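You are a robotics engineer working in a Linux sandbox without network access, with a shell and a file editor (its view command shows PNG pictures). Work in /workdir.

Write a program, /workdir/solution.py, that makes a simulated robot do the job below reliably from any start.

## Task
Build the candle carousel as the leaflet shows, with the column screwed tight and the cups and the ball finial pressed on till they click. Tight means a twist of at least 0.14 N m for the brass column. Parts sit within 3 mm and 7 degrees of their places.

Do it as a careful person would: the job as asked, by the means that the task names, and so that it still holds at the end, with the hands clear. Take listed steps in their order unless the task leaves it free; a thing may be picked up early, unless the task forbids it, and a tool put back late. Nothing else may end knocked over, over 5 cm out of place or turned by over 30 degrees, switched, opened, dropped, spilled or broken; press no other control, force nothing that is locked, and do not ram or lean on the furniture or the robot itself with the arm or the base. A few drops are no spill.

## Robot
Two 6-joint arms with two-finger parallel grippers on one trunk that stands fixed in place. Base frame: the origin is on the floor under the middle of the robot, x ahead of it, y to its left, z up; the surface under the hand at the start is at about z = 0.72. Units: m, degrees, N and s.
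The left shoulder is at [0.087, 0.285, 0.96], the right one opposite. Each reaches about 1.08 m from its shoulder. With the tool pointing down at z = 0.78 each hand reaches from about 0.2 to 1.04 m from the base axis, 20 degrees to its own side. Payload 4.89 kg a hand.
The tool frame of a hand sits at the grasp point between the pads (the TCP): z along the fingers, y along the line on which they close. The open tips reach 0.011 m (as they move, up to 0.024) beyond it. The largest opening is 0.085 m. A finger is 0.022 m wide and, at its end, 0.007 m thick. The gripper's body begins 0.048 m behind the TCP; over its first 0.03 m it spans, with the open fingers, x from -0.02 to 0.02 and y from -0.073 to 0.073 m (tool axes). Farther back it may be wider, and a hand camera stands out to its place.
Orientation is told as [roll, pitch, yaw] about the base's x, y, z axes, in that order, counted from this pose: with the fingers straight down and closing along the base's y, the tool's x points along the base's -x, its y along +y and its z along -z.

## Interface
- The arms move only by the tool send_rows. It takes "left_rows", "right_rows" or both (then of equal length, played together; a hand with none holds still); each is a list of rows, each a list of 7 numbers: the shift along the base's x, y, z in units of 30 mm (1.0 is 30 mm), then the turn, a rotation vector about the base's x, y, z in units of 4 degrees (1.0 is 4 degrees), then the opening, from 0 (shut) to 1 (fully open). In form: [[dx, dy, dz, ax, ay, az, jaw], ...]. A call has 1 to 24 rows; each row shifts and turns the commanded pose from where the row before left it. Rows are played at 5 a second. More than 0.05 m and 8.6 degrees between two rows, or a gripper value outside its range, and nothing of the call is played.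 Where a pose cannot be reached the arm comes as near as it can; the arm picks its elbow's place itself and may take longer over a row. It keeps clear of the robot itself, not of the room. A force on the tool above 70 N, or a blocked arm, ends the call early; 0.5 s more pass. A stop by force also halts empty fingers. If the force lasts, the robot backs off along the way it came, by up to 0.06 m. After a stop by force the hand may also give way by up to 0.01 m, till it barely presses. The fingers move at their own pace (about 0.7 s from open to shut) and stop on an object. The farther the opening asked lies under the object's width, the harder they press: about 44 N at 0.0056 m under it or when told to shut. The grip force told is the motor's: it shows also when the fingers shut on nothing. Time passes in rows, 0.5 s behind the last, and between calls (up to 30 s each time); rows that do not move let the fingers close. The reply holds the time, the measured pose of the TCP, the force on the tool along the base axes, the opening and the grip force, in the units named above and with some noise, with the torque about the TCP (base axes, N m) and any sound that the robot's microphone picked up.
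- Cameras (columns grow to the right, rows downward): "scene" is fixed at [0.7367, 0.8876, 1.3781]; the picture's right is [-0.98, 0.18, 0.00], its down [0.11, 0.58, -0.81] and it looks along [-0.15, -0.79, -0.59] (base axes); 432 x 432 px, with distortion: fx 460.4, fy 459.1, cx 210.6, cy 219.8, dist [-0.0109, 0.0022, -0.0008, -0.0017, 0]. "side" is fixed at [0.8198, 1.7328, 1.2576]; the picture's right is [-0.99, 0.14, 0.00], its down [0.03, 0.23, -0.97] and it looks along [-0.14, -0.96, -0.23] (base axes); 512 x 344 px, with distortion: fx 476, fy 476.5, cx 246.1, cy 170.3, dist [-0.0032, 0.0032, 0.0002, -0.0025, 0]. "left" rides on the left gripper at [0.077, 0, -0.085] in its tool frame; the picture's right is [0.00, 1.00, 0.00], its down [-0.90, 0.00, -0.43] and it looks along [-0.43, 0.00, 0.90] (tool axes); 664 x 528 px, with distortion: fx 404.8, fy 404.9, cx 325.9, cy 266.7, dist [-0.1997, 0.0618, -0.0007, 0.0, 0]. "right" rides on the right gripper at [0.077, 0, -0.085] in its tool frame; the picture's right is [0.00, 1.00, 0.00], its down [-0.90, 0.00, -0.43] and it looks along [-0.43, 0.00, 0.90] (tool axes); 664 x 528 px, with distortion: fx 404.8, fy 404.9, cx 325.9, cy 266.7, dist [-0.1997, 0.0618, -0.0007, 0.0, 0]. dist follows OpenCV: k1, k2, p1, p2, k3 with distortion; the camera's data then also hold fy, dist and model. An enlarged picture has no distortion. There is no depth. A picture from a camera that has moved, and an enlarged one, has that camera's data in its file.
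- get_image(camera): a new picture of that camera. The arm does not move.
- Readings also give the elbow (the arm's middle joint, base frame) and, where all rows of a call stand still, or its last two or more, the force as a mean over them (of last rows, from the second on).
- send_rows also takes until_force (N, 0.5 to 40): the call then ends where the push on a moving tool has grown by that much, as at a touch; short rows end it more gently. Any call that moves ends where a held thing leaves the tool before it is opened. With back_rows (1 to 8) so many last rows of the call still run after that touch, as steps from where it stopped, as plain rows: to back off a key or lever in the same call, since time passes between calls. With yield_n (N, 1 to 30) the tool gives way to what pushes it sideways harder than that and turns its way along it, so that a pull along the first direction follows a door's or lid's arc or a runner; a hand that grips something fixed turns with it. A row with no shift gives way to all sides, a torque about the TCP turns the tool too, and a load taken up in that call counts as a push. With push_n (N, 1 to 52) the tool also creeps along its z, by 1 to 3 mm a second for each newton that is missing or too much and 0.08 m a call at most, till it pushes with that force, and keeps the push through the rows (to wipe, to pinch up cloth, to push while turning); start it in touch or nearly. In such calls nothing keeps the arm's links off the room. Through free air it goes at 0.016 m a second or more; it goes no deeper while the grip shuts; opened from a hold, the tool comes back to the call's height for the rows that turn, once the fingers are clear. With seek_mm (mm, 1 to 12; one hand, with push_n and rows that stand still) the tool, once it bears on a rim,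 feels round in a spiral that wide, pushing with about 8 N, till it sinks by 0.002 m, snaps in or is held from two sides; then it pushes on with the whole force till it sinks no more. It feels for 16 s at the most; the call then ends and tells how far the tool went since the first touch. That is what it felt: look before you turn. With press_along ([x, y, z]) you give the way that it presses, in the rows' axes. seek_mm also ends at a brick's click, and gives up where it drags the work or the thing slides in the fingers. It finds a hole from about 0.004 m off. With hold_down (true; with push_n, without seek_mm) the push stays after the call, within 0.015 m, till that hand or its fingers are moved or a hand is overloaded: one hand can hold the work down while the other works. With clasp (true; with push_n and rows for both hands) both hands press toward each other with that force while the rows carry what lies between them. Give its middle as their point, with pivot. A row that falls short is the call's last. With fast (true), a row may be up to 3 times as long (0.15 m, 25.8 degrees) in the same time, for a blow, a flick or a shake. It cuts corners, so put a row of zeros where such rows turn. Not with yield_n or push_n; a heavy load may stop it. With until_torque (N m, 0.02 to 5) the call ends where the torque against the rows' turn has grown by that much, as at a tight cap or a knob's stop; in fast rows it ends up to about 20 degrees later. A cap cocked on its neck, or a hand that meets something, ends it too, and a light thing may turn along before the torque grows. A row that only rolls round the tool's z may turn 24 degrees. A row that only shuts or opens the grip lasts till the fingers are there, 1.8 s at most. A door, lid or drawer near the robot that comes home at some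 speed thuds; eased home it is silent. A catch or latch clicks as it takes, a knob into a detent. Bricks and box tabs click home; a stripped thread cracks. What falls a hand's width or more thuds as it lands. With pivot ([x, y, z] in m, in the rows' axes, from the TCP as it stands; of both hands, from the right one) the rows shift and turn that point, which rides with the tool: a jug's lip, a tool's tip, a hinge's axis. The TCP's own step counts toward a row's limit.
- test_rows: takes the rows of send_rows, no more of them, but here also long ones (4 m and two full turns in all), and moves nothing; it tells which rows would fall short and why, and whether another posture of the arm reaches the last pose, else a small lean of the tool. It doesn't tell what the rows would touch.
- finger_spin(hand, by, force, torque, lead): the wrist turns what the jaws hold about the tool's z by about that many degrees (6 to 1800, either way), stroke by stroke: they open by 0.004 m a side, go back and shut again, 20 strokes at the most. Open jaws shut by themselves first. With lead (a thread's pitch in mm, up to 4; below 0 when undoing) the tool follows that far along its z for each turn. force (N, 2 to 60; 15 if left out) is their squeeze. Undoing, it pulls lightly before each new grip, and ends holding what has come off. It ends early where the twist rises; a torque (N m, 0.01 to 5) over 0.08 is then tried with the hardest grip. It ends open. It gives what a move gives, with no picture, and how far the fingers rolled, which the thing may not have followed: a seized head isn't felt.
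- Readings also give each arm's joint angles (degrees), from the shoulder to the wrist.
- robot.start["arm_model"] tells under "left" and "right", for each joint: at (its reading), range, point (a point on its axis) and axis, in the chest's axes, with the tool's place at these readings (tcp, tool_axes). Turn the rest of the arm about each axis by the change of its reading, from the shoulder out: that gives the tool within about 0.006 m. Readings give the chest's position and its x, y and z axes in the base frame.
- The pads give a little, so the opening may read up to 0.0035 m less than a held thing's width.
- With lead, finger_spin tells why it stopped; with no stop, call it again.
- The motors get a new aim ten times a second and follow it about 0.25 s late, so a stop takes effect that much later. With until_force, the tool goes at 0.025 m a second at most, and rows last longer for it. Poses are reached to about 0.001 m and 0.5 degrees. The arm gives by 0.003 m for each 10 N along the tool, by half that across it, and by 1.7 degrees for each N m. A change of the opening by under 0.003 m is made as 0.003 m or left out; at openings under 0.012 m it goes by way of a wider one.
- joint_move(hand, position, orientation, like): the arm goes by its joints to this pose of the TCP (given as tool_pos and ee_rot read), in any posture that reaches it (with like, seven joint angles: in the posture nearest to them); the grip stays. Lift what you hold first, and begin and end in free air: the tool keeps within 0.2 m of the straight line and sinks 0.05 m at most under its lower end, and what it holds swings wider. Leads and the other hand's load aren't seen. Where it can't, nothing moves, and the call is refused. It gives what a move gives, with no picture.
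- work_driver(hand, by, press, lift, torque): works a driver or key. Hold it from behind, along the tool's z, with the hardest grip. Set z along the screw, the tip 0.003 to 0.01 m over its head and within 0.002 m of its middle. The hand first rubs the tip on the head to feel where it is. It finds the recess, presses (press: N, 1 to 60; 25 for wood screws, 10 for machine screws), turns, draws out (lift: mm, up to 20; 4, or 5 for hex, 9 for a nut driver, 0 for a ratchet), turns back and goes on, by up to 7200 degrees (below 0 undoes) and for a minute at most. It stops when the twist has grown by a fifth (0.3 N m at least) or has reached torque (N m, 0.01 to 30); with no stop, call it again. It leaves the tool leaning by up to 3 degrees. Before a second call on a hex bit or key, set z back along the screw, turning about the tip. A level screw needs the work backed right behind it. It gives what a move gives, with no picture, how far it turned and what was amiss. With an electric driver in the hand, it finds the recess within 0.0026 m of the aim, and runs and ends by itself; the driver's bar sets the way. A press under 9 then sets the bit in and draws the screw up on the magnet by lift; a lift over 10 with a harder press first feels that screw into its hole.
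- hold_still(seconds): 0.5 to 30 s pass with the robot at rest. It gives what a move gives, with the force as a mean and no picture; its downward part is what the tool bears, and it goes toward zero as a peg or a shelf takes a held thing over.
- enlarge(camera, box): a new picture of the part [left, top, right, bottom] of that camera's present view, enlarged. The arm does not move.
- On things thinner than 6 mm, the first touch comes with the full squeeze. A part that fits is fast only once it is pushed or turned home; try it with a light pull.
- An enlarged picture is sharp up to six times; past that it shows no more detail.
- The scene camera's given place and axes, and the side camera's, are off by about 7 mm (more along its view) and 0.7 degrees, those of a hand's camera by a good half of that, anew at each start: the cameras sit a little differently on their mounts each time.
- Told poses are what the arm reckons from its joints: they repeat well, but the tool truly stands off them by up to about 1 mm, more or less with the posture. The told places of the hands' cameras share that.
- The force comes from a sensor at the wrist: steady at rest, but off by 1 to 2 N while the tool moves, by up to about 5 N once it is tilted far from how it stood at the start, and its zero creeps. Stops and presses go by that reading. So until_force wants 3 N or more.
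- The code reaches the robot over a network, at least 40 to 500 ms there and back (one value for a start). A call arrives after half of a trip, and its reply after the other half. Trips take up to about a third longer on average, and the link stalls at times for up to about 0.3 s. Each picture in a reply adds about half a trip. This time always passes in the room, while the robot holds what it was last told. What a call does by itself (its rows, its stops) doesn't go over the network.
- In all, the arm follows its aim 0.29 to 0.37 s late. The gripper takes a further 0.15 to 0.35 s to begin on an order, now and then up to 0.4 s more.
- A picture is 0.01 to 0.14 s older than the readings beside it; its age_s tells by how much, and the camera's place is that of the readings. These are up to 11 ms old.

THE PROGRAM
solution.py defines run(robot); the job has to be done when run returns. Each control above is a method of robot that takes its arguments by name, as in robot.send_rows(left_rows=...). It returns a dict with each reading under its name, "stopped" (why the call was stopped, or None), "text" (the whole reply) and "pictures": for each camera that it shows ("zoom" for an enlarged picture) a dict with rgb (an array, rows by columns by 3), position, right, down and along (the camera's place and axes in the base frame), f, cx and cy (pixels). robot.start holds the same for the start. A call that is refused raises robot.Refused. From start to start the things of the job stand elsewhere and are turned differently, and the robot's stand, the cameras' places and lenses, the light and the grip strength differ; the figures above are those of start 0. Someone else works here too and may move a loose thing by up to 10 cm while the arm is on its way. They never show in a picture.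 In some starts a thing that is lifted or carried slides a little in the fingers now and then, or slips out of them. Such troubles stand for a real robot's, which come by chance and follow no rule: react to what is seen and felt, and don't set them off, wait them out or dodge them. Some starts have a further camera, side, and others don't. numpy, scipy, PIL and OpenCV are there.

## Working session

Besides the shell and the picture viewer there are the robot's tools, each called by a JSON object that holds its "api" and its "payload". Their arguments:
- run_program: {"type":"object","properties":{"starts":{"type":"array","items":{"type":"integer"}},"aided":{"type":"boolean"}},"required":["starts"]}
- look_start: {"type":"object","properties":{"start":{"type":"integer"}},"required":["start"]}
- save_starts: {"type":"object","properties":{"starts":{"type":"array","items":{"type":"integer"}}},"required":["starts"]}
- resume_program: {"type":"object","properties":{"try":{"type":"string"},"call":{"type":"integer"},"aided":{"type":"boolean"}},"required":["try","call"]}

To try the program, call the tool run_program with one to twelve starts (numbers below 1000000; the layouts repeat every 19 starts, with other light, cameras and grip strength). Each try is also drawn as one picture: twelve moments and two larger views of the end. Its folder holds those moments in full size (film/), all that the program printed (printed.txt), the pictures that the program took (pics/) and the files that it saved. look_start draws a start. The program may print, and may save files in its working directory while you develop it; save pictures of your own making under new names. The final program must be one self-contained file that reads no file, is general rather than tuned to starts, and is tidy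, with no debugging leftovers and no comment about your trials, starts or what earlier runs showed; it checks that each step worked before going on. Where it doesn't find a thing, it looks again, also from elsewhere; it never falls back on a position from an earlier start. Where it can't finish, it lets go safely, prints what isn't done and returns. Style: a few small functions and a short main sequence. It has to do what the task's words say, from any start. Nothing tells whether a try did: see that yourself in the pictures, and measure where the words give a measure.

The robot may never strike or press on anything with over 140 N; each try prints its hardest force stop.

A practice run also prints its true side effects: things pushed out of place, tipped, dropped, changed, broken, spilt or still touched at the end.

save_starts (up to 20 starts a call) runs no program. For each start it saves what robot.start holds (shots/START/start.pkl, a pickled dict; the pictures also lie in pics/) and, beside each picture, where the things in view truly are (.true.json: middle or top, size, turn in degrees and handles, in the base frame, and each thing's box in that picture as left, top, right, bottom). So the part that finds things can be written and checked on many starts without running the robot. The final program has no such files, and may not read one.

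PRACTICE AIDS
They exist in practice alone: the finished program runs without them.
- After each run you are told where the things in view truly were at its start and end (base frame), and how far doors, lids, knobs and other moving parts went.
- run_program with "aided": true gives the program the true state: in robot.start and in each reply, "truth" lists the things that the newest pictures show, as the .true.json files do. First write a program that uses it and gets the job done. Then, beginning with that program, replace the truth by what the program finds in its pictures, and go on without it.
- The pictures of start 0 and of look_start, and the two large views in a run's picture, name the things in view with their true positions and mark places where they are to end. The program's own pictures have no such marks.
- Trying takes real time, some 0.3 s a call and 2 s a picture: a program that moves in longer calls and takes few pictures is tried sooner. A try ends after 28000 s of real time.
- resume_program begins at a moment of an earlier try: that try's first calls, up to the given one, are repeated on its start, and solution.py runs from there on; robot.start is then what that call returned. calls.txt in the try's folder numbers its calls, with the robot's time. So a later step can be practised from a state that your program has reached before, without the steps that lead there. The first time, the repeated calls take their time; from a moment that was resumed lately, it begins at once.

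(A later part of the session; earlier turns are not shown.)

```bash
cd /workdir; cat src/a_geometry* src/b_parts*
```

```text
"""Builds the candle carousel: column, cups, candles, hub, vanes and finial, in the leaflet's order.

Every part is found by fitting its known shape to the edges in the hand cameras' pictures. Grips and
ways are planned against a model of the arms and the bench. Units are metres, degrees and newtons.
"""
import itertools
from collections import namedtuple
from contextlib import suppress
from functools import cache, cached_property, partial

import cv2
import numpy as np
from numpy.linalg import inv, norm
from scipy.linalg import block_diag
from scipy.spatial import ConvexHull, cKDTree
from scipy.spatial.transform import Rotation

MM = 0.001
X, Y, Z = np.eye(3)
HANDS = ("left", "right")
TABLE = 0.72


class Trouble(Exception):
    """A step did not work out."""


# ---------------------------------------------------------------- poses (4 x 4 matrices)

def pose(place=(0, 0, 0), axes=np.eye(3)):
    out = np.eye(4)
    out[:3, :3], out[:3, 3] = axes, place
    return out


def turn(axis, degrees):
    return pose(axes=cv2.Rodrigues(np.radians(degrees) * np.asarray(axis, float))[0])


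def shift(x=0, y=0, z=0):
    """The pose of a shift given in millimetres."""
    return pose(np.array([x, y, z]) * MM)


def moved(frame, points):
    return np.asarray(points) @ frame[:3, :3].T + frame[:3, 3]


def unit(vector):
    return vector / np.maximum(norm(vector, axis=-1, keepdims=True), 1e-12)


def angle(a, b):
    return np.degrees(np.arccos(np.clip(unit(a) @ unit(b), -1, 1)))


def heading(vector):
    return np.degrees(np.arctan2(vector[1], vector[0]))


def step_between(a, b):
    """The shift and the rotation vector (radians) that lead from pose a to pose b."""
    return np.r_[b[:3, 3] - a[:3, 3], Rotation.from_matrix(b[:3, :3] @ a[:3, :3].T).as_rotvec()]


def stepped(frame, step):
    return pose(frame[:3, 3] + step[:3], cv2.Rodrigues(np.asarray(step[3:], float))[0] @ frame[:3, :3])


def grid(*axes):
    return np.stack(np.meshgrid(*axes, indexing="ij"), -1).reshape(-1, len(axes))


# ---------------------------------------------------------------- shapes

def turned(profile, sides=36, at=(0, 0, 0)):
    """The mesh of a solid of revolution; the profile lists (radius, height) in mm from below."""
    around = np.arange(sides) * 2 * np.pi / sides
    points = [(r * np.cos(a), r * np.sin(a), z) for r, z in profile for a in around]
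    faces = []
    for ring, k in itertools.product(range(len(profile) - 1), range(sides)):
        a, b = ring * sides + k, ring * sides + (k + 1) % sides
        faces += [(a, b, b + sides)] * int(profile[ring][0] > 0)
        faces += [(a, b + sides, a + sides)] * int(profile[ring + 1][0] > 0)
    return (np.array(points) + at) * MM, np.array(faces)


def convex(corners):
    """The mesh of the convex solid with these corners (mm)."""
    points = np.array(corners, float) * MM
    hull = ConvexHull(points)
    a, b, c = points[hull.simplices].transpose(1, 0, 2)
    outward = (np.cross(b - a, c - a) * hull.equations[:, :3]).sum(1) > 0
    return points, np.where(outward[:, None], hull.simplices, hull.simplices[:, ::-1])


def block(x, y, z):
    return convex(grid(x, y, z))


def loop(corners):
    """The lines that join these corners all round."""
    return list(zip(corners, np.roll(corners, -1, axis=0)))


class Shape:
    """A mesh that tells which of its edges a camera sees. Marks are further lines on its faces."""

    def __init__(self, meshes, marks=()):
        firsts = np.cumsum([0] + [len(points) for points, _ in meshes])
        self.points = np.vstack([points for points, _ in meshes])
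        self.faces = np.vstack([faces + first for (_, faces), first in zip(meshes, firsts)])
        a, b, c = self.points[self.faces].transpose(1, 0, 2)
        self.normals = unit(np.cross(b - a, c - a) / MM ** 2)
        self.levels = (self.normals * a).sum(1)
        owner = {(f[k], f[(k + 1) % 3]): n for n, f in enumerate(self.faces.tolist()) for k in range(3)}
        edges = np.array([(*e, n, owner[e[::-1]]) for e, n in owner.items() if e[0] < e[1] and e[::-1] in owner])
        bend = (self.normals[edges[:, 2]] * self.normals[edges[:, 3]]).sum(1)
        edges, bend = edges[bend < 0.9999], bend[bend < 0.9999]
        self.ends, self.sides, self.sharp = self.points[edges[:, :2]], edges[:, 2:], bend < 0.87
        self.marks = np.reshape(marks, (-1, 2, 3)) * MM
        self.middle = (self.points.min(0) + self.points.max(0)) / 2
        self.radius = norm(self.points - self.middle, axis=1).max()

    def surface(self, spacing):
        """Points all over the shape, about so far apart, by preference on its edges."""
        count = int(2 * self.radius / spacing) + 2
        shares = grid(*[np.linspace(0, 1, count)] * 2)
        shares = np.column_stack([shares, 1 - shares.sum(1)])[shares.sum(1) <= 1]
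        on_edges = np.linspace(self.ends[self.sharp, 0], self.ends[self.sharp, 1], 2 * count)
        points = np.vstack([self.points, *on_edges, *(shares @ self.points[self.faces])])
        return points[np.unique(np.round(points / spacing) @ (1, 1e3, 1e6), return_index=True)[1]]

    def hides(self, eye, points):
        """Which of the points lie behind the shape, seen from the eye."""
        front = self.normals @ eye > self.levels
        a, b, c = (self.points[self.faces[front]] - eye).transpose(1, 0, 2)
        rays = points - eye
        hit = (points @ self.normals[front].T < self.levels[front] - 0.02 * MM)
        for first, second in ((a, b), (b, c), (c, a)):
            hit &= rays @ np.cross(first, second).T <= 0
        return hit.any(1)

    def edges(self, eye, spacing):
        """Points on the edges that show from the eye, and the edges' directions."""
        facing = (self.normals @ eye > self.levels)[self.sides]
        ends = np.vstack([self.ends[(facing[:, 0] != facing[:, 1]) | (self.sharp & facing[:, 0])], self.marks])
        along = ends[:, 1] - ends[:, 0]
        seen_length = norm(np.cross(along, unit(ends[:, 0] - eye)), axis=1)
        reach = np.cumsum(seen_length)
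        at = np.arange(spacing / 2, reach[-1], spacing)
        index = np.searchsorted(reach, at)
        points = ends[index, 1] - along[index] * ((reach[index] - at) / seen_length[index])[:, None]
        free = ~self.hides(eye, points)
        return points[free], unit(along[index][free])


# ---------------------------------------------------------------- the things on the bench

class Kind:
    """A sort of thing: its shape and colour, the poses in which it rests, and after how many degrees
    about its axis it looks the same (0 if it is round). The spot is a point that shows its colour."""

    def __init__(self, name, shape, colour=None, repeat=0, rests=((0, 0),), spot=None):
        self.name, self.shape, self.colour, self.repeat = name, shape, colour, repeat
        self.spot = shape.middle if spot is None else np.array(spot) * MM
        self.height = shape.points[:, 2].max() / MM
        self.rests = [self.resting(turn(Y, pitch) @ turn(X, roll)) for pitch, roll in rests]

    def resting(self, attitude):
        """The pose in which it touches the ground in this attitude, with its spot over the origin."""
        return pose([*-moved(attitude, self.spot)[:2], -moved(attitude, self.shape.points)[:, 2].min()]) @ attitude

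    @property
    def props(self):
        """Poses in which it may lie on or against something."""
        return [shift(z=height) @ self.resting(turn(Y, tip) @ pose(axes=rest[:3, :3]))
                for rest in self.rests for height, tip in ((0, -20), (0, 20), (12, 0), (12, -20), (12, 20), (24, 0))]

    @cached_property
    def cloud(self):
        return self.shape.surface(np.clip(self.shape.radius / 25, 3 * MM, 12 * MM))


class Thing:
    """A thing and where it is. Once it sits on a host, it moves with that.
    The doubt tells by how many mm its height may be off."""

    def __init__(self, kind, seat, host=None):
        self.kind, self.seat, self.host, self.doubt, self.fast = kind, seat, host, 0.3, False

    @property
    def place(self):
        return self.host.place @ self.seat if self.host else self.seat

    @place.setter
    def place(self, place):
        self.seat = inv(self.host.place) @ place if self.host else place

    @property
    def spot(self):
        return moved(self.place, self.kind.spot)

    @property
    def cloud(self):
        return moved(self.place, self.kind.cloud)

    @property
    def corners(self):
        return moved(self.place, self.kind.shape.points)


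def vane_shape():
    pitch = turn(X, 30)

    def rib(x, half_width):
        return list(moved(pitch, grid([x], [-half_width, half_width], [-0.93, 0.93])) + (0, 0, 6.67))

    blade = rib(42, 12) + rib(80, 23.1) + rib(88.2, 21) + rib(93.2, 14.8) + rib(95.1, 5.5)
    return Shape([block((0, 12), (-1, 1), (-12.6, 0)), block((0, 36), (-1, 1), (0, 12.7)),
                  convex(list(grid([36], (-1, 1), (0, 12.7))) + rib(42, 12)), convex(blade)],
                 [grid([0], (-0.7, 0.7), [z]) for z in (-12.6, 12.7)] * 10)


def hub_shape():
    slot = [(9.3, -2.08, 18), (21.6, -2.08, 18), (21.6, 2.08, 18), (9.3, 2.08, 18)]
    marks = [line for k in range(6) for line in loop(moved(turn(Z, 60 * k), slot))]
    return Shape([turned([(2.75, 18), (2.75, 0), (23.8, 0), (25, 1.2), (25, 16.8), (23.8, 18), (2.75, 18)], 48)],
                 marks)


def base_shape(on_pegs):
    return Shape([turned([(0, 0), (78, 0), (81.6, 4.4), (82, 5.4), (82, 14.4), (81.6, 15.4), (78, 20), (0, 20)], 72),
                  turned([(0, 20), (3, 20), (3, 33), (2, 34), (0, 34)], 16),
                  *(turned(on_pegs, 16, (*peg, 20)) for peg in PEGS)])


def finial_shape():
    ball = [(11 * np.cos(a), 24 + 11 * np.sin(a)) for a in np.radians(np.arange(-47, 90, 12))]
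    return Shape([turned([(0, 10), (2.5, 10), (2.5, 0), (7.5, 0), *ball, (0, 35)])])


PEGS = grid((-40, 40), (-40, 40))
BASE = Kind("base", base_shape([(0, 0), (2.9, 0), (2.9, 7.9), (1.8, 9), (0, 9)]), "brown", 90)
BASE_WITH_CUPS = Kind("base", base_shape([(0, 13), (17, 13), (17, 14.5), (9.2, 14.5), (9.2, 30), (0, 30)]), "brown", 90,
                      spot=(0, 0, 20))
COLUMN = Kind("column", Shape([turned([
    (0, 0), (13, 0), (13, 16.2), (5, 23.8), (5, 126.5), (9, 131.8), (9, 135), (2.5, 135), (2.5, 165), (0.9, 168),
    (0, 168)])]), "brass", rests=((0, 0), (91.7, 0)), spot=(0, 0, 18))
CUP = Kind("cup", Shape([turned([
    (0, 0), (11, 0), (11, 13), (17, 13), (17, 14.5), (9.2, 14.5), (9.2, 30), (7.7, 30), (6.3, 28.7), (6.3, 15),
    (0, 15)])]), "brass", rests=((0, 0), (65, 0), (116.5, 0), (180, 0)))
CANDLE = Kind("candle", Shape([turned([(0, 0), (6, 0), (6, 62), (1.5, 72), (1.1, 72), (1.1, 78), (0, 78)], 24)]),
              "red", rests=((90, 0), (0, 0)))
HUB = Kind("hub", hub_shape(), "wood", 60, rests=((0, 0), (180, 0), (90, 0)), spot=(0, 0, 18))
VANE = Kind("vane", vane_shape(), "wood", 360, rests=((10.9, -32.5), (-3, 150)), spot=(68, 0, 6.7))
FINIAL = Kind("finial", finial_shape(), "red", rests=((81.7, 0), (0, 0)), spot=(0, 0, 24))
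KIT = {COLUMN: 1, CUP: 4, CANDLE: 4, HUB: 1, VANE: 6, FINIAL: 1}

VANE_TRAY = Kind("vane tray", Shape([
    block((-115, 115), (-96, 96), (0, 8)), block((-111, -91), (-93, 93), (8, 32)), block((3, 23), (-93, 93), (8, 32))]),
    "green")
PARTS_TRAY = Kind("parts tray", Shape([
    block((-108, 108), (-118, 118), (0, 8)), block((76, 102), (-112, 112), (8, 30)),
    block((-66, -62), (-88, -84), (8, 22))]), "green")
LEAFLET = Kind("leaflet", Shape([convex([(x, y, z) for x, z in ((0, 1), (155, 270), (155, 0)) for y in (-211, 211)])]),
               "pale")
RACKS = {VANE_TRAY: (VANE, [shift(x, y, 32) @ turn(Y, 2.8) for x, y in grid((-107, 7), (-62, 0, 62))]),
         PARTS_TRAY: (CANDLE, [shift(89, y, 12) for y in (-84, -28, 28, 84)])}

# Seen from above: rectangles (mm) that have a thing's colour (1) or lack it (below 0), later ones on top.
PLANS = {VANE_TRAY: [(-1, (-145, 145), (-126, 126)), (1, (-115, 115), (-96, 96)),
                     (-2, (-111, -91), (-93, 93)), (-2, (3, 23), (-93, 93))],
         PARTS_TRAY: [(-1, (-138, 138), (-148, 148)), (1, (-108, 108), (-118, 118)), (-1, (80, 102), (-112, 112))],
         LEAFLET: [(-1, (-25, 30), (-245, 245)), (1, (0, 30), (-211, 211))]}

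# Where a part goes: on which host, at which poses of it, how deep (mm), and how high it stands till it is made fast.
SEATS = {COLUMN: (BASE, [shift(z=20)], 14, 5),
         CUP: (BASE, [shift(x, y, 20) for x, y in PEGS], 9, 1.3),
         CANDLE: (CUP, [shift(z=15)], 15, 0),
         HUB: (COLUMN, [shift(z=135)], 33, 0),
         VANE: (HUB, [turn(Z, 60 * k) @ shift(9.45, 0, 18) for k in range(6)], 12.6, 0),
         FINIAL: (COLUMN, [shift(z=155)], 13, 1.6)}

# Where a part is gripped (mm): a frame in it with the pads along y, its width there, and how far below that
# the pads may reach. The spare handles serve only to move a part that lies badly.
HANDLES = {COLUMN: [(shift(z=133.4), 18, 21.4), (shift(z=100), 10, 25)],
           CUP: [(shift(z=28), 18.4, 12)],
           CANDLE: [(shift(z=56), 12, 20)],
           HUB: [(shift(z=13), 50, 11)],
           VANE: [(shift(17, 0, 11), 2, 9)],
           FINIAL: [(shift(z=24), 22, 16)]}
SPARE_HANDLES = {COLUMN: [(shift(z=55), 10, 40)],
                 CUP: [(shift(z=2), 22, 40), (shift(z=15) @ turn(X, 90), 30, 40)],
                 CANDLE: [(shift(z=25), 12, 40), (shift(z=39) @ turn(X, 90), 78, 40)],
                 HUB: [(shift(z=9), 50, 40)],
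                 VANE: [(shift(55, 0, 6.7) @ turn(X, 30), 37, 40), (shift(8, 0, 0), 2, 40)],
                 FINIAL: [(shift(z=17.5) @ turn(X, 90), 35, 40)]}
```

```bash
cd /workdir; cat src/c_vision*
```

```text
# ---------------------------------------------------------------- fitting shapes to pictures

# Scores of agreement: for a thing where it is expected, for one that is searched for, and beyond doubt.
SURE, FOUND, CERTAIN = 0.33, 0.39, 0.52


def camera_of(picture):
    axes = np.column_stack([picture["right"], picture["down"], picture["along"]])
    return pose(picture["position"], Rotation.from_matrix(axes).as_matrix())


def lens_of(picture):
    matrix = [[picture["f"], 0, picture["cx"]], [0, picture.get("fy", picture["f"]), picture["cy"]], [0, 0, 1]]
    return np.array(matrix), np.array(picture.get("dist", np.zeros(5)), float)


class View:
    """An undistorted picture with the camera's pose. Screens are the things that may hide others in it."""

    def __init__(self, picture, camera, screens=()):
        self.rgb, self.camera, self.screens = cv2.undistort(picture["rgb"], *lens_of(picture)), camera, list(screens)
        self.f, self.centre = picture["f"], np.array([picture["cx"], picture["cy"]])
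        self.size = np.array(self.rgb.shape[1::-1])
        self.lab = cv2.cvtColor(self.rgb.astype(np.float32) / 255, cv2.COLOR_RGB2Lab)
        self.blurs = {}

    @property
    def eye(self):
        return self.camera[:3, 3]

    def smooth(self, blur):
        if blur not in self.blurs:
            self.blurs[blur] = cv2.GaussianBlur(self.lab, (0, 0), blur)
        return self.blurs[blur]

    def project(self, points):
        local = (np.asarray(points) - self.eye) @ self.camera[:3, :3]
        depth = np.maximum(local[..., 2], 1e-3)
        return local[..., :2] / depth[..., None] * self.f + self.centre, depth

    def rays(self, pixels):
        flat = (np.asarray(pixels) - self.centre) / self.f
        return np.concatenate([flat, np.ones_like(flat[..., :1])], -1) @ self.camera[:3, :3].T

    def on_level(self, pixels, height):
        rays = self.rays(pixels)
        return self.eye + rays * ((height - self.eye[2]) / np.minimum(rays[..., 2:], -1e-3))

    def shows(self, points, owner=None):
        pixels, _ = self.project(points)
        shown = ((pixels > 3) & (pixels < self.size - 4)).all(1)
        for screen in (screen for screen in self.screens if screen is not owner):
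            shape, back = screen.kind.shape, inv(screen.place)
            eye, local = moved(back, self.eye), moved(back, points)
            near = shown & (norm(np.cross(unit(local - eye), shape.middle - eye), axis=1) < shape.radius)
            if near.any():
                shown[near] = ~shape.hides(eye, local[near])
        return shown

    def edges(self, thing, place):
        """The points of a thing's edges that would show: in space, in the picture, and their normals there."""
        shape = thing.kind.shape
        points, along = shape.edges(moved(inv(place), self.eye), min(shape.radius / 40, 1 * MM + shape.radius / 200))
        points, along = moved(place, points), along @ place[:3, :3].T
        shown = self.shows(points, thing)
        points, along = points[shown], along[shown]
        pixels, _ = self.project(points)
        tangents = unit(self.project(points + 0.1 * MM * along)[0] - pixels)
        return points, pixels, tangents[:, ::-1] * (-1, 1)


class Probe:
    """The picture's edges that lie across the edges of a thing at this place, within reach of them."""

    def __init__(self, view, thing, place, reach):
        self.view = view
        self.points, pixels, normals = view.edges(thing, place)
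        self.count = len(pixels)
        depth = view.project(self.points)[1]
        self.slope = ((normals @ view.camera[:3, :2].T)
                      - ((pixels - view.centre) * normals).sum(1)[:, None] / view.f * view.camera[:3, 2])
        scale = view.f / norm(moved(place, thing.kind.shape.middle) - view.eye)
        self.reach = max(reach, 0.7 / scale)
        stride = max(1, min(round(self.reach * scale / 5), 4))
        half = int(np.ceil(2.5 * self.reach * scale / stride)) + 2
        offsets = np.arange(-half, half + 1) * stride
        self.strength = self.found = np.zeros((0, 1))
        if not self.count:
            return
        profile = 0
        for aside in (-1.5 * stride, 0, 1.5 * stride):
            spots = (pixels + aside * normals[:, ::-1] * (1, -1))[:, None] + normals[:, None] * offsets[:, None]
            profile += cv2.remap(view.smooth(0.9 * stride), spots.astype(np.float32), None, cv2.INTER_LINEAR,
                                 borderMode=cv2.BORDER_REPLICATE) / 3
        change = norm(profile[:, 2:] - profile[:, :-2], axis=2)
        before, here, after = change[:, :-2], change[:, 1:-1], change[:, 2:]
        peak = (here > before) & (here >= after)
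        fine = np.where(peak, (after - before) / np.maximum(4 * here - 2 * before - 2 * after, 1e-6), 0)
        self.found = (offsets[2:-2] + fine * stride) * (depth / view.f)[:, None]
        self.strength = peak * np.maximum(here - 0.8, 0) / (here + 2.5)

    def match(self, shift):
        """Distance to the best edge, and its weight, once the shape's edges have shifted so far."""
        gap = self.found - shift[:, None]
        weight = self.strength * np.exp(-0.5 * (gap / self.reach) ** 2)
        best = np.arange(self.count), weight.argmax(1)
        return self.found[best], weight[best]

    def by_step(self, about):
        """How the edges shift in the picture with a step (shift, rotation) about a point."""
        return np.hstack([self.slope, np.cross(self.points - about, self.slope)])


def settle(probes, jacobians, stiffness, offset):
    """The step that best lays the probed edges on the picture's, against a spring to the first guess."""
    step = np.zeros(len(offset))
    for _ in range(5):
        left, right = stiffness.copy(), -stiffness @ offset
        for probe, jacobian in zip(probes, jacobians):
            found, weight = probe.match(jacobian @ step)
            weighted = jacobian.T * weight / (3 * probe.reach) ** 2
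            left, right = left + weighted @ jacobian, right + weighted @ found
        step = np.linalg.solve(left, right)
    return step


def spring(sigma, axes=np.eye(3)):
    """The stiffness for three shifts (mm) and three turns (degrees) that are expected along these axes."""
    both = np.kron(np.eye(2), axes)
    return both @ np.diag(1 / np.r_[np.multiply(sigma[:3], MM), np.radians(sigma[3:])] ** 2) @ both.T


def fit(thing, guess, views, stiffness, reaches=(2, 1, 0.5, 0.25, 0.15), anchor=None):
    """The pose near the guess at which the thing's edges lie on those of the pictures."""
    centre = pose(thing.kind.shape.middle)
    place, anchor = guess @ centre, (guess if anchor is None else anchor) @ centre
    for reach in reaches:
        probes = [Probe(view, thing, place @ inv(centre), reach * MM) for view in views]
        jacobians = [probe.by_step(place[:3, 3]) for probe in probes]
        place = stepped(place, settle(probes, jacobians, stiffness, step_between(anchor, place)))
    return place @ inv(centre)


def agreement(thing, place, views):
    """How well the thing's edges are borne out, from 0 to 1; it takes more than a few edges to score.
    Of several views, each may be off a little in its own way."""
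    slack = spring((1, 1, 0.02, 0.02, 0.02, 0.02)), (1.2, 0.6) * (len(views) > 1)
    probes = [Probe(view, thing, fit(thing, place, [view], *slack), 0.3 * MM) for view in views]
    return sum(probe.match(np.zeros(probe.count))[1].sum() for probe in probes) / (sum(p.count for p in probes) + 25)


def locate(thing, views, *sigmas, axes=np.eye(3)):
    """The agreement and the pose of the best of several fits near a thing's pose. Each sigma tells how far off
    that pose may be, as for spring(); a later, wider one has to do clearly better."""
    centre, best = pose(thing.kind.shape.middle), (-1, thing.place)
    for rank, sigma in enumerate(sigmas):
        spans = np.r_[np.multiply(sigma[:3], MM), np.radians(sigma[3:])]
        sweeps = spans * np.repeat([1, thing.kind.shape.radius], 3) / MM
        nudges = (np.kron(np.eye(2), axes) * spans).T[sweeps > 0.9]
        reaches = np.geomspace(np.clip(sweeps.max(), 1, 3), 0.15, 6)
        for nudge in [np.zeros(6), *(share * nudge for share in (0.6, -0.6, 1.3, -1.3) for nudge in nudges)]:
            if best[0] < CERTAIN:
                guess = stepped(best[1] @ centre, nudge) @ inv(centre)
                place = fit(thing, guess, views, spring(sigma, axes), reaches, thing.place)
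                best = max(best, (agreement(thing, place, views) - 0.04 * rank, place), key=lambda found: found[0])
    return best


def calibrate(base, views):
    """The error of a hand camera's mount, from its views of the base from several sides.
    Each view's pose may also be off a little in its own way."""
    told, first, state = [view.camera for view in views], base.place, np.zeros(6 * (len(views) + 2))
    stiffness = block_diag(spring((10, 10, 0.05, 0.02, 0.02, 5)), spring((4, 4, 8, 0.5, 0.5, 0.5)),
                           *[spring((0.4, 0.4, 0.4, 0.05, 0.05, 0.05))] * len(views))
    for reach in (8, 6, 4, 3, 2, 1, 0.6, 0.4, 0.3, 0.2):
        probes = [Probe(view, base, base.place, reach * MM) for view in views]
        by_camera = [-probe.by_step(probe.view.eye) @ np.kron(np.eye(2), probe.view.camera[:3, :3]) for probe in probes]
        jacobians = [np.hstack([probe.by_step(base.place[:3, 3]), by, np.kron(which, by)])
                     for probe, by, which in zip(probes, by_camera, np.eye(len(views)))]
        state += settle(probes, jacobians, stiffness, state)
        step, error, *own_errors = state.reshape(-1, 6)
        base.place = stepped(first, step)
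        for view, camera, own in zip(views, told, own_errors):
            view.camera = camera @ stepped(np.eye(4), error + own)
    return stepped(np.eye(4), error)


# ---------------------------------------------------------------- searching pictures for a shape

def coloured(rgb, colour):
    """The mask of the pixels that may have this colour."""
    red, green, blue = np.log(cv2.GaussianBlur(rgb, (0, 0), 1) + 8.0).transpose(2, 0, 1)
    warm, yellow = red - green, green - blue
    return {"red": (warm > 0.7) & (yellow < 0.4),
            "brass": (yellow > 0.55) & (yellow - warm > 0.4) & (warm > -0.1),
            "wood": (warm > 0) & (warm < 0.6) & (yellow < 0.7),
            "green": (warm < -0.04) & (yellow > -0.03) & ((green < 4.9) | (warm < -0.15)),
            "pale": (warm > -0.04) & (yellow < 0.22),
            "brown": warm > 0}[colour]


def match_plan(kind, views, yaws, allowed):
    """The pose (with a score up to 1) at which a large thing's plan best covers its colour on the table."""
    cell = 4 * MM
    xs, ys = np.arange(-0.1, 1.45, cell), np.arange(-1, 1, cell)
    points = grid(xs, ys, [TABLE + 4 * MM])
    votes, seen = np.zeros(len(points)), np.zeros(len(points))
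    for view in views:
        shown = view.shows(points)
        column, row = view.project(points[shown])[0].astype(int).T
        votes[shown] += coloured(view.rgb, kind.colour)[row, column]
        seen += shown
    cover = np.minimum(1.5 * votes / np.maximum(seen, 1), 1).reshape(len(xs), -1).astype(np.float32)
    offsets = grid(*[np.arange(-65, 66) * cell] * 2, [0])
    usable, best = allowed(points), (-1, np.eye(4))
    for yaw in yaws:
        x, y, _ = moved(turn(Z, -yaw), offsets).T / MM
        plan = np.zeros(len(offsets), np.float32)
        for value, (x0, x1), (y0, y1) in PLANS[kind]:
            plan[(x0 < x) & (x < x1) & (y0 < y) & (y < y1)] = value
        scores = cv2.filter2D(cover, -1, plan.reshape(131, 131) / plan.clip(0).sum()).ravel() * usable
        if scores.max() > best[0]:
            best = scores.max(), pose([*points[scores.argmax(), :2], TABLE]) @ turn(Z, yaw)
    return best


def find_trays(views, yaws):
    """The two trays, and the frame between them whose x leads away from the robot, across the bench."""
    score, parts = match_plan(PARTS_TRAY, views, yaws, lambda points: True)
    other, vanes = match_plan(VANE_TRAY, views, yaws,
                              lambda points: np.abs(norm(points - parts[:3, 3], axis=1) - 0.55) < 0.25)
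    if min(score, other) < 0.2:
        raise Trouble("the two green trays are not in sight")
    middle, across = (parts + vanes)[:3, 3] / 2, np.cross((parts - vanes)[:3, 3], Z)
    frame = pose(middle) @ turn(Z, heading(across * np.sign(across @ middle)))
    return [Thing(PARTS_TRAY, parts), Thing(VANE_TRAY, vanes)], frame


def edge_maps(view, shrink, known):
    """For twelve directions, how near each pixel is to an edge that the known things don't explain."""
    lab = cv2.resize(view.smooth(round(0.6 / shrink, 1)), None, fx=shrink, fy=shrink, interpolation=cv2.INTER_AREA)
    down, right = np.gradient(lab, axis=(0, 1))
    maps = np.stack([norm(right * np.cos(a) + down * np.sin(a), axis=2) for a in np.arange(12) * np.pi / 12])
    top = maps.max(0) + 1e-6
    maps = (maps / top) ** 12 * top ** 2 / (top ** 2 + 1.5 ** 2)
    unexplained = np.ones(top.shape, np.uint8)
    for thing in known:
        corners = view.project(thing.corners)[0] * shrink
        for face in np.clip(corners, -1e4, 1e4)[thing.kind.shape.faces].astype(np.int32):
            cv2.fillConvexPoly(unexplained, face, 0)
    maps *= cv2.erode(unexplained, np.ones((3, 3)))
    maps = [cv2.blur(cv2.dilate(one, np.ones((3, 3))), (3, 3)) for one in maps.astype(np.float32)]
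    return np.pad(maps, ((0, 0), (1, 1), (1, 1)), constant_values=0.15)


def guesses(kind, rest, view, ground, known):
    """Poses (with a score) in which a thing resting so would explain edges of the picture.

    ground(points) gives the height on which it would rest there, or nan where it can't be."""
    shape = kind.shape
    slack = np.clip(shape.radius / 35, 1.3 * MM, 4 * MM)
    spot = moved(rest, kind.spot)
    distance = (view.eye[2] - TABLE - spot[2]) / max(-view.rays(view.size / 2)[2], 0.3)
    shrink = min(1.0, 1.3 * distance / (view.f * slack))
    maps = edge_maps(view, shrink, known)
    mask = cv2.dilate(coloured(view.rgb, kind.colour).astype(np.uint8), np.ones((5, 5)))
    cells = grid(np.arange(1, maps.shape[2] - 3, 2), np.arange(1, maps.shape[1] - 3, 2))
    pixels = (cells + 0.5) / shrink - 0.5
    heights = ground(view.on_level(pixels, TABLE + spot[2]))
    keep = np.isfinite(heights) & (mask[pixels[:, 1].astype(int), pixels[:, 0].astype(int)] > 0)
    cells, spots = cells[keep], view.on_level(pixels[keep], heights[keep, None] + spot[2])
    tile = np.clip(4 * slack * distance / np.ptp(moved(rest, shape.points)[:, 2]), 10 * MM, 100 * MM)
    tiles = np.floor(spots[:, :2] / tile) @ (1, 1000)
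    span = (kind.repeat or 1) if abs(rest[2, 2]) > 0.99 else 360
    for members in (np.flatnonzero(tiles == number) for number in np.unique(tiles)):
        centre, scored = spots[members].mean(0), []
        for yaw in np.arange(0, span, np.clip(np.degrees(4 * slack / shape.radius), 6, 15)):
            place = pose(centre - spot) @ turn(Z, yaw) @ rest
            points, along = shape.edges(moved(inv(place), view.eye), shape.radius / 8)
            at = view.project(moved(place, points))[0]
            tangent = view.project(moved(place, points + 0.1 * MM * along))[0] - at
            bins = np.round(np.arctan2(tangent[:, 0], -tangent[:, 1]) * 12 / np.pi).astype(int) % 12
            at = cells[members, None] + 1 + np.round((at - view.project(centre)[0]) * shrink).astype(int)
            scores = maps[bins, at[..., 1].clip(0, maps.shape[1] - 1), at[..., 0].clip(0, maps.shape[2] - 1)].mean(1)
            scored.append((scores.max(), pose(spots[members[scores.argmax()]] - centre) @ place))
        yield from sorted(scored, key=lambda guess: -guess[0])[:2]


def views_of(point, views):
    return [view for view in views if np.all(np.abs(view.project(point)[0] / view.size - 0.5) < 0.5)]


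def search(kind, rests, views, ground, known, tries):
    """Things of a kind that may lie in about one of these ways, with their merit, the best first."""
    found = sorted((guess for view, rest in itertools.product(views, rests)
                    for guess in guesses(kind, rest, view, ground, known)), key=lambda guess: -guess[0])
    loose, reach = ((6, 6, 4, 10, 10, 10), 3) if kind in KIT else ((15, 15, 15, 0.01, 0.01, 8), 8)
    tried, fitted = [], []
    for score, place in found:
        if len(tried) == tries or score < 0.5 * found[0][0]:
            break
        if any(np.abs(moved(place, kind.shape.points[::5]) - moved(other, kind.shape.points[::5])).max() < 6 * MM
               for other in tried):
            continue
        tried.append(place)
        thing, seen = Thing(kind, place), views_of(moved(place, kind.spot), views)
        askew = fit(thing, place, seen, spring(loose), np.geomspace(reach, 0.5, reach + 1))
        flat = fit(thing, askew, seen, spring((15, 15, 0.1, 0.2, 0.2, 15)), (1.5, 1, 0.5), place)
        scores = agreement(thing, flat, seen), agreement(thing, askew, seen) - 0.07
        thing.place, thing.doubt = (flat, 0.3) if scores[0] > scores[1] else (askew, 2)
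        fitted.append((max(scores), thing))
    return sorted(fitted, key=lambda result: -result[0])
```

```bash
cd /workdir; cat src/d_arm*
```

```text
# ---------------------------------------------------------------- the arms

DOWN = pose(axes=np.diag([-1.0, 1, -1]))
SHOULDER, UPPER_ARM, FOREARM, WRIST_ASIDE, WRIST, TOOL = (0.06, 0.42, 0), 0.425, 0.3921, 0.134, 0.1, 0.242
LOWEST, HIGHEST = np.array([[-165, -90, 10, -60, 15, -170], [165, 105, 152, 265, 165, 170]])
RAISE = np.array([0, -1, 0, -1, 0, 0])
PARKED = np.array([-25, -12, 112, 100, 90, -25])
AROUND = unit(np.vstack([np.eye(3), -np.eye(3), grid(*[(-1, 1)] * 3)]))
BEAM = Shape([block((-60, 185), (-560, 560), (725, 800))]).surface(20 * MM)


def fingertip(opening):
    """How far the fingers reach beyond the TCP at this opening (both in mm)."""
    return np.sqrt(57 ** 2 - (opening / 2 - 6) ** 2) - 32.7


@cache
def gripper_boxes(opening):
    """The gripper as boxes in the tool frame: the ranges of x, y, z and a rounding about z, in mm."""
    half, tip = opening / 2, fingertip(opening)
    boxes = [(-22, 22, -half - 36, half + 36, -100, -47, 0), (-22, 22, -66, 66, -100, -55, 0),
             (0, 0, 0, 0, -305, -97, 41), (-58, -30, -22, 22, -123, -79, 0), (62, 103, -19, 19, -118, -78, 0),
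             (30, 70, -12, 12, -125, -92, 0)]
    for x, inner, outer, far, near in ((11, 0, 7, 37.5, 0), (11, 5, 13, 45, 6), (19, 4, 32, 75, 41)):
        boxes += [(-x, x, half + inner, half + outer, tip - far, tip - near, 0),
                  (-x, x, -half - outer, -half - inner, tip - far, tip - near, 0)]
    return np.array(boxes)


@cache
def gripper_kind(opening):
    """The fingers and their base, a little oversize, as they hide things from the hand's camera."""
    boxes = np.delete(gripper_boxes(opening), [1, 2, 3, 4, 5], 0)[:, :6] + (-0.8, 0.8) * 3
    return Kind("gripper", Shape([block(*box.reshape(3, 2)) for box in boxes]))


def box_around(shape):
    return np.append(np.column_stack([shape.points.min(0), shape.points.max(0)]).ravel() / MM, 0)[None]


def gaps(boxes, points):
    """The distance of each point from the nearest of the boxes, all in mm."""
    outside = np.maximum(np.maximum(boxes[:, 0:6:2] - points[:, None], points[:, None] - boxes[:, 1:6:2]), 0)
    return np.hypot(np.maximum(np.hypot(outside[..., 0], outside[..., 1]) - boxes[:, 6], 0), outside[..., 2]).min(1)


def room_around(frame, boxes, points):
    """The distance (mm, 30 at most) from boxes in a frame to the table and to the nearest point."""
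    low, high, up = boxes[:, 0:6:2], boxes[:, 1:6:2], frame[2, :3]
    lowest = np.minimum(low * up, high * up).sum(1) - boxes[:, 6] * norm(up[:2])
    local = (points - frame[:3, 3]) @ frame[:3, :3] / MM
    local = local[((local > low.min(0) - 30) & (local < high.max(0) + 30)).all(1)]
    return min(gaps(boxes, local).min(initial=30), (frame[2, 3] - TABLE) / MM + lowest.min())


@cache
def gripper_skin(opening):
    """Points just outside the gripper, in the tool frame."""
    points = grid(range(-64, 112, 8), range(-96, 97, 8), range(-200, 33, 8))
    return points[np.abs(gaps(gripper_boxes(opening), points) - 4.5) < 4] * MM


def skyline(points):
    """A function that tells how high the points reach at and close round any places."""
    heights = np.full((600, 600), TABLE + 20 * MM, np.float32)

    def cells(places):
        return tuple(np.moveaxis((places[..., :2] / (4 * MM) + (100, 300)).astype(int).clip(0, 599), -1, 0))

    np.maximum.at(heights, cells(points), points[:, 2])
    heights = cv2.dilate(heights, cv2.getStructuringElement(cv2.MORPH_ELLIPSE, (5, 5)))
    return lambda places: heights[cells(places)]


class Arm:
    """The geometry of one arm. Joints are the six angles that move, in degrees."""

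    def __init__(self, side, chest):
        self.sign = 1 if side == "right" else -1
        self.shoulder = chest + np.multiply(SHOULDER, (1, -self.sign, 1))

    def frames(self, joints):
        """The tool's pose, and the points where the links meet, from the shoulder to the TCP."""
        pan, lift, elbow, nod, lean, roll = np.radians(joints) * (self.sign, 1, 1, 1, 1, self.sign)
        out, aside = np.array([np.cos(pan), np.sin(pan), 0]), self.sign * np.array([-np.sin(pan), np.cos(pan), 0])
        upper, fore, up, link = (out * np.sin(a) + Z * np.cos(a) for a in (
            lift, lift + elbow, lift + elbow - nod, lift + elbow - nod + np.pi / 2))
        z = aside * np.cos(lean) - up * np.sin(lean)
        x = np.cross(link, z) * np.sin(roll) - link * np.cos(roll)
        points = np.cumsum([self.shoulder, UPPER_ARM * upper, FOREARM * fore, WRIST_ASIDE * aside, WRIST * link,
                            TOOL * z], axis=0)
        return pose(points[-1], np.column_stack([x, np.cross(z, x), z])), points

    def solve(self, tools):
        """The joints for each of the tool's poses; nan where it is out of reach."""
        x, y, z, place = np.moveaxis(np.asarray(tools)[..., :3, :], -1, 0)
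        wrist = place - TOOL * z - self.shoulder
        with np.errstate(invalid="ignore"):
            pan = np.arctan2(wrist[..., 1], wrist[..., 0]) - self.sign * np.arcsin(
                WRIST_ASIDE / norm(wrist[..., :2], axis=-1))
            out = np.stack([np.cos(pan), np.sin(pan), 0 * pan], -1)
            lean = np.arccos(self.sign * (z * np.cross(Z, out)).sum(-1))
            tip = np.arctan2(-(z * out).sum(-1), -z[..., 2])
            link = out * np.cos(tip)[..., None] - Z * np.sin(tip)[..., None]
            far, high = ((wrist - WRIST * link) * out).sum(-1), (wrist - WRIST * link)[..., 2]
            elbow = np.arccos((far ** 2 + high ** 2 - UPPER_ARM ** 2 - FOREARM ** 2) / (2 * UPPER_ARM * FOREARM))
        lift = np.arctan2(far, high) - np.arctan2(FOREARM * np.sin(elbow), UPPER_ARM + FOREARM * np.cos(elbow))
        roll = self.sign * np.arctan2((link * y).sum(-1), -(link * x).sum(-1))
        joints = np.degrees(np.stack([self.sign * pan, lift, elbow, lift + elbow - tip, lean, roll], -1))
        return np.where(((joints > LOWEST) & (joints < HIGHEST)).all(-1, keepdims=True), joints, np.nan)

    def cloud(self, joints):
        """Points round the whole arm."""
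        tool, points = self.frames(joints)
        spine = np.vstack([*np.linspace(points[:-2], points[1:-1], 14), np.linspace(points[-2], points[-1], 8)[:5]])
        corners = np.vstack([grid(*box[:6].reshape(3, 2)) for box in gripper_boxes(40)])
        return np.vstack([*(spine[:, None] + 0.065 * AROUND), moved(tool, corners * MM)])

    def room(self, joints, points):
        """The distance (mm) from the forearm and the wrist to the nearest point."""
        links = self.frames(joints)[1][1:5]
        points = points[points[:, 2] > links[:, 2].min() - 0.1]
        spine = np.vstack(np.linspace(links[:-1], links[1:], 12))
        return cKDTree(spine).query(points, distance_upper_bound=0.1)[0].min(initial=0.1) / MM - 62


def strain(joints):
    """A cost for postures near the ends of the arm's reach; infinite beyond them."""
    elbow, lean, roll = joints[..., 2], joints[..., 4], joints[..., 5]
    excess = np.stack([32 - elbow, elbow - 135, np.abs(lean - 90) - 50, np.abs(roll) - 155])
    return np.nan_to_num(excess.clip(0).sum(0), nan=np.inf)


def eased(poses, stride):
    """Splits a path into calls of rows, a stride long at most, that start and end gently."""
    steps = np.array([step_between(a, b) for a, b in zip(poses, poses[1:])])
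    effort = np.r_[0, np.cumsum(np.maximum(norm(steps[:, :3], axis=1) / stride, norm(steps[:, 3:], axis=1) / 0.14))]
    calls = int(effort[-1] / 21) + 1
    count = min(int(effort[-1] / calls) + 3, 24)
    pace = np.minimum(1, 0.4 * np.minimum(np.arange(count) + 1, count - np.arange(count)))
    for call in range(calls):
        at = np.interp((call + np.cumsum(pace) / pace.sum()) / calls * effort[-1], effort, np.arange(len(poses)))
        index = np.minimum(at.astype(int), len(steps) - 1)
        yield [stepped(poses[k], steps[k] * share) for k, share in zip(index, at - index)]


class Link:
    """The robot, with the readings of its latest replies and a count of the snaps it has heard."""

    def __init__(self, robot):
        self.robot, self.readings, self.snaps = robot, dict(robot.start), 0

    def call(self, control, **arguments):
        try:
            reply = getattr(self.robot, control)(**arguments)
        except self.robot.Refused as refusal:
            raise Trouble(f"{control} was refused: {refusal}") from None
        self.readings.update(reply)
        self.snaps += "snap" in str(reply.get("heard"))
        return reply


class Hand:
    """An arm with its gripper and camera. The grip is the held part's pose in the tool frame, the span its width."""

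    def __init__(self, link, side):
        self.link, self.side = link, side
        self.arm = Arm(side, np.array(link.readings["chest position"]))
        picture = link.readings["pictures"][side]
        self.lens, self.picture_size = lens_of(picture), np.array(picture["rgb"].shape[1::-1])
        self.mount, self.mount_error = inv(self.pose) @ camera_of(picture), np.eye(4)
        self.opening, self.tare = 85, np.zeros(3)
        self.held, self.grip, self.span = None, None, 0

    def reading(self, name):
        return np.array(self.link.readings[f"{self.side}_{name}"])

    @property
    def pose(self):
        axes = Rotation.from_euler("xyz", self.reading("ee_rot"), degrees=True).as_matrix()
        return pose(self.reading("tool_pos"), axes) @ DOWN

    @property
    def joints(self):
        return np.delete(self.reading("joint angles"), 2)

    @property
    def width(self):
        return float(self.reading("width")) / MM

    @property
    def twist(self):
        return self.reading("ft_torque")[2]

    def command(self, rows, **options):
        reply = self.link.call("send_rows", **{f"{self.side}_rows": [[*row, self.opening / 85] for row in rows]},
                               **options)
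        if self.held:
            self.held.place = self.pose @ self.grip
        return reply["stopped"]

    def send(self, poses, **options):
        """Goes through these poses, a row each; returns why it was stopped, if it was."""
        steps = [step_between(a, b) for a, b in zip([self.pose, *poses], poses)]
        return self.command([[*step[:3] / 0.03, *np.degrees(step[3:]) / 4] for step in steps], **options)

    def set_jaws(self, opening):
        self.opening = opening
        self.send([self.pose])

    def follow(self, path):
        for poses in eased([self.pose, *path], 0.02 if self.held else 0.045):
            stopped = self.send(poses)
            miss = step_between(self.pose, poses[-1])
            if stopped or norm(miss[:3]) > 5 * MM or norm(miss[3:]) > 0.04:
                raise Trouble(f"the {self.side} arm was stopped on its way: {stopped or 'it fell short'}")

    def move(self, tool):
        self.follow([tool])

    def rise(self, millimetres):
        self.move(shift(z=millimetres) @ self.pose)

    def feel(self, tool, force=6):
        """Goes straight to a pose, but stops at a touch; tells whether there was one."""
        step = step_between(self.pose, tool)
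        count = min(int(max(norm(step[:3]) / (4 * MM), norm(step[3:]) / 0.05)) + 1, 24)
        self.tare = self.reading("force")
        return self.send([stepped(self.pose, step * (k + 1) / count) for k in range(count)], until_force=force)

    def press(self, force):
        """Pushes straight down; the arm first gives way to what pushes it aside."""
        eased_off = shift(*0.15 * (self.reading("force") - self.tare)[:2]) @ self.pose
        self.send([eased_off] * 5, push_n=force, press_along=[0, 0, -1])

    def relax(self):
        """Takes back the push that the arm keeps up after a press."""
        for _ in range(4):
            push = self.reading("force")[2] - self.tare[2]
            if push > 2.5:
                self.send([shift(z=0.33 * push) @ self.pose])

    def roll(self, degrees, **options):
        """Rolls the upright hand about its axis, clockwise as seen from above."""
        count = int(abs(degrees) / 21) + 1
        return self.command([[0, 0, 0, 0, 0, -degrees / count / 4]] * count, **options)

    def room(self, joints, points, opening, loaded=False):
        """The distance (mm) from the arm, the gripper and its load to the nearest obstacle."""
        tool = self.arm.frames(joints)[0]
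        gaps = [self.arm.room(joints, points), room_around(tool, gripper_boxes(round(opening)), points)]
        if loaded:
            gaps.append(room_around(tool @ self.grip, box_around(self.held.kind.shape), points))
        return min(gaps)

    def hops(self, goal):
        """Paths of the joints to a goal: the direct one, and ever higher ones."""
        ends = np.array([self.joints, goal])
        places = np.array([self.arm.frames(joints)[0][:3, 3] for joints in ends])
        levers = norm((places - self.arm.shoulder)[:, :2], axis=1)
        yield np.linspace(*ends, 30)
        for level in places[:, 2].max() + np.array([0, 0.04, 0.08, 0.13, 0.2, 0.28]):
            tops = ends + np.degrees((level - places[:, 2]) / levers)[:, None] * RAISE
            path = np.vstack([np.linspace(ends[0], tops[0], 7)[:-1], np.linspace(*tops, 22),
                              np.linspace(tops[1], ends[1], 7)[1:]])
            path[1:-1] = (path[:-2] + path[1:-1] + path[2:]) / 3
            yield path

    def low_roads(self, goal, points, bench_frame):
        """Paths of the joints that go round what is tall, and keep the load low and away from the table's edge."""
        corners, share = self.held.kind.shape.points, np.linspace(0, 1, 41)
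        load = moved(self.grip, grid(*np.linspace(corners.min(0), corners.max(0), 8).T))
        body, heights, roads = np.vstack([gripper_skin(round(self.width)), load]), skyline(points), []
        for timing in (1, 0.4, 2.5):
            tools = np.array([self.arm.frames(self.joints + (goal - self.joints) * part)[0] for part in share ** timing])
            start, end = tools[[0, -1]]
            for bow in grid(*[np.arange(-2, 3) * 0.07] * 2, [0]):
                tools[:, :3, 3] = np.linspace(start, end, 41)[:, :3, 3] + np.outer(4 * share * (1 - share), bow)
                spots = body @ tools[:, :3, :3].transpose(0, 2, 1) + tools[:, None, :3, 3]
                needed = tools[:, 2, 3] + (heights(spots) - spots[..., 2]).max(1) + 12 * MM
                needed[[0, -1]] = np.maximum(needed[[0, -1]], (start[2, 3], end[2, 3]))
                tools[:, 2, 3] = (needed - 0.015 * (np.abs(np.arange(41)[:, None] - np.arange(41)) - 1).clip(0)).max(1)
                road = np.array([*np.linspace(start, tools[0], 4), *tools[1:-1], *np.linspace(tools[-1], end, 4)])
                way = moved(inv(bench_frame), (road @ self.grip)[:, :3, 3])
                risk = 0.03 + way[1:, 2] + 3 * (np.abs(way[1:, 0]) - 0.09).clip(0)
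                roads.append((risk @ norm(np.diff(way, axis=0), axis=1), road))
        paths = (self.arm.solve(road) for _, road in sorted(roads, key=lambda road: road[0]))
        return [path for path in paths if np.abs(np.diff(path, axis=0)).max() < 45][:5]

    def travel(self, paths, points):
        """Goes by the first of these paths of the joints that keeps well clear of the points."""
        opening, wish = (self.width, 9) if self.held else (max(self.width, self.opening), 22)
        best = np.inf, None
        for rank, path in enumerate(paths):
            if 3 * rank >= best[0] or not ((path > LOWEST - 5) & (path < HIGHEST + 5)).all():
                continue
            room = np.array([self.room(joints, points, opening, self.held) for joints in path])
            cost = 3 * rank + (np.maximum(wish - room, 0) ** 2).sum() / 10
            if cost < best[0] and room[2:].min() > min(3, room[0] - 1, room[-1] - 1):
                best = cost, path
        if best[1] is None:
            raise Trouble(f"the {self.side} arm has no free way")
        self.follow([self.arm.frames(joints)[0] for joints in best[1][1:]])

    def snap(self, points, margin, screens):
        """An enlarged picture of these points and so many mm around them, from where the hand is."""
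        local = moved(inv(self.pose @ self.mount @ self.mount_error), points)
        local = (local[:, None] + margin * MM * np.array([X, -X, Y, -Y])).reshape(-1, 3)
        local[:, 2] = np.maximum(local[:, 2], 0.8 * norm(local[:, :2], axis=1))
        pixels = cv2.projectPoints(local, np.zeros(3), np.zeros(3), *self.lens)[0][:, 0].clip(0, self.picture_size)
        share = np.clip((np.ptp(pixels, axis=0) / self.picture_size).max(), 1 / 6, 1)
        size = share * self.picture_size
        corner = np.clip((pixels.min(0) + pixels.max(0) - size) / 2, 0, self.picture_size - size)
        box = [int(edge) for edge in (*corner, *(corner + size))]
        picture = self.link.call("enlarge", camera=self.side, box=box)["pictures"]["zoom"]
        fingers = Thing(gripper_kind(round(self.width)), self.pose)
        view = View(picture, camera_of(picture) @ self.mount_error, [fingers, *screens])
        view.hand = self
        return view
```

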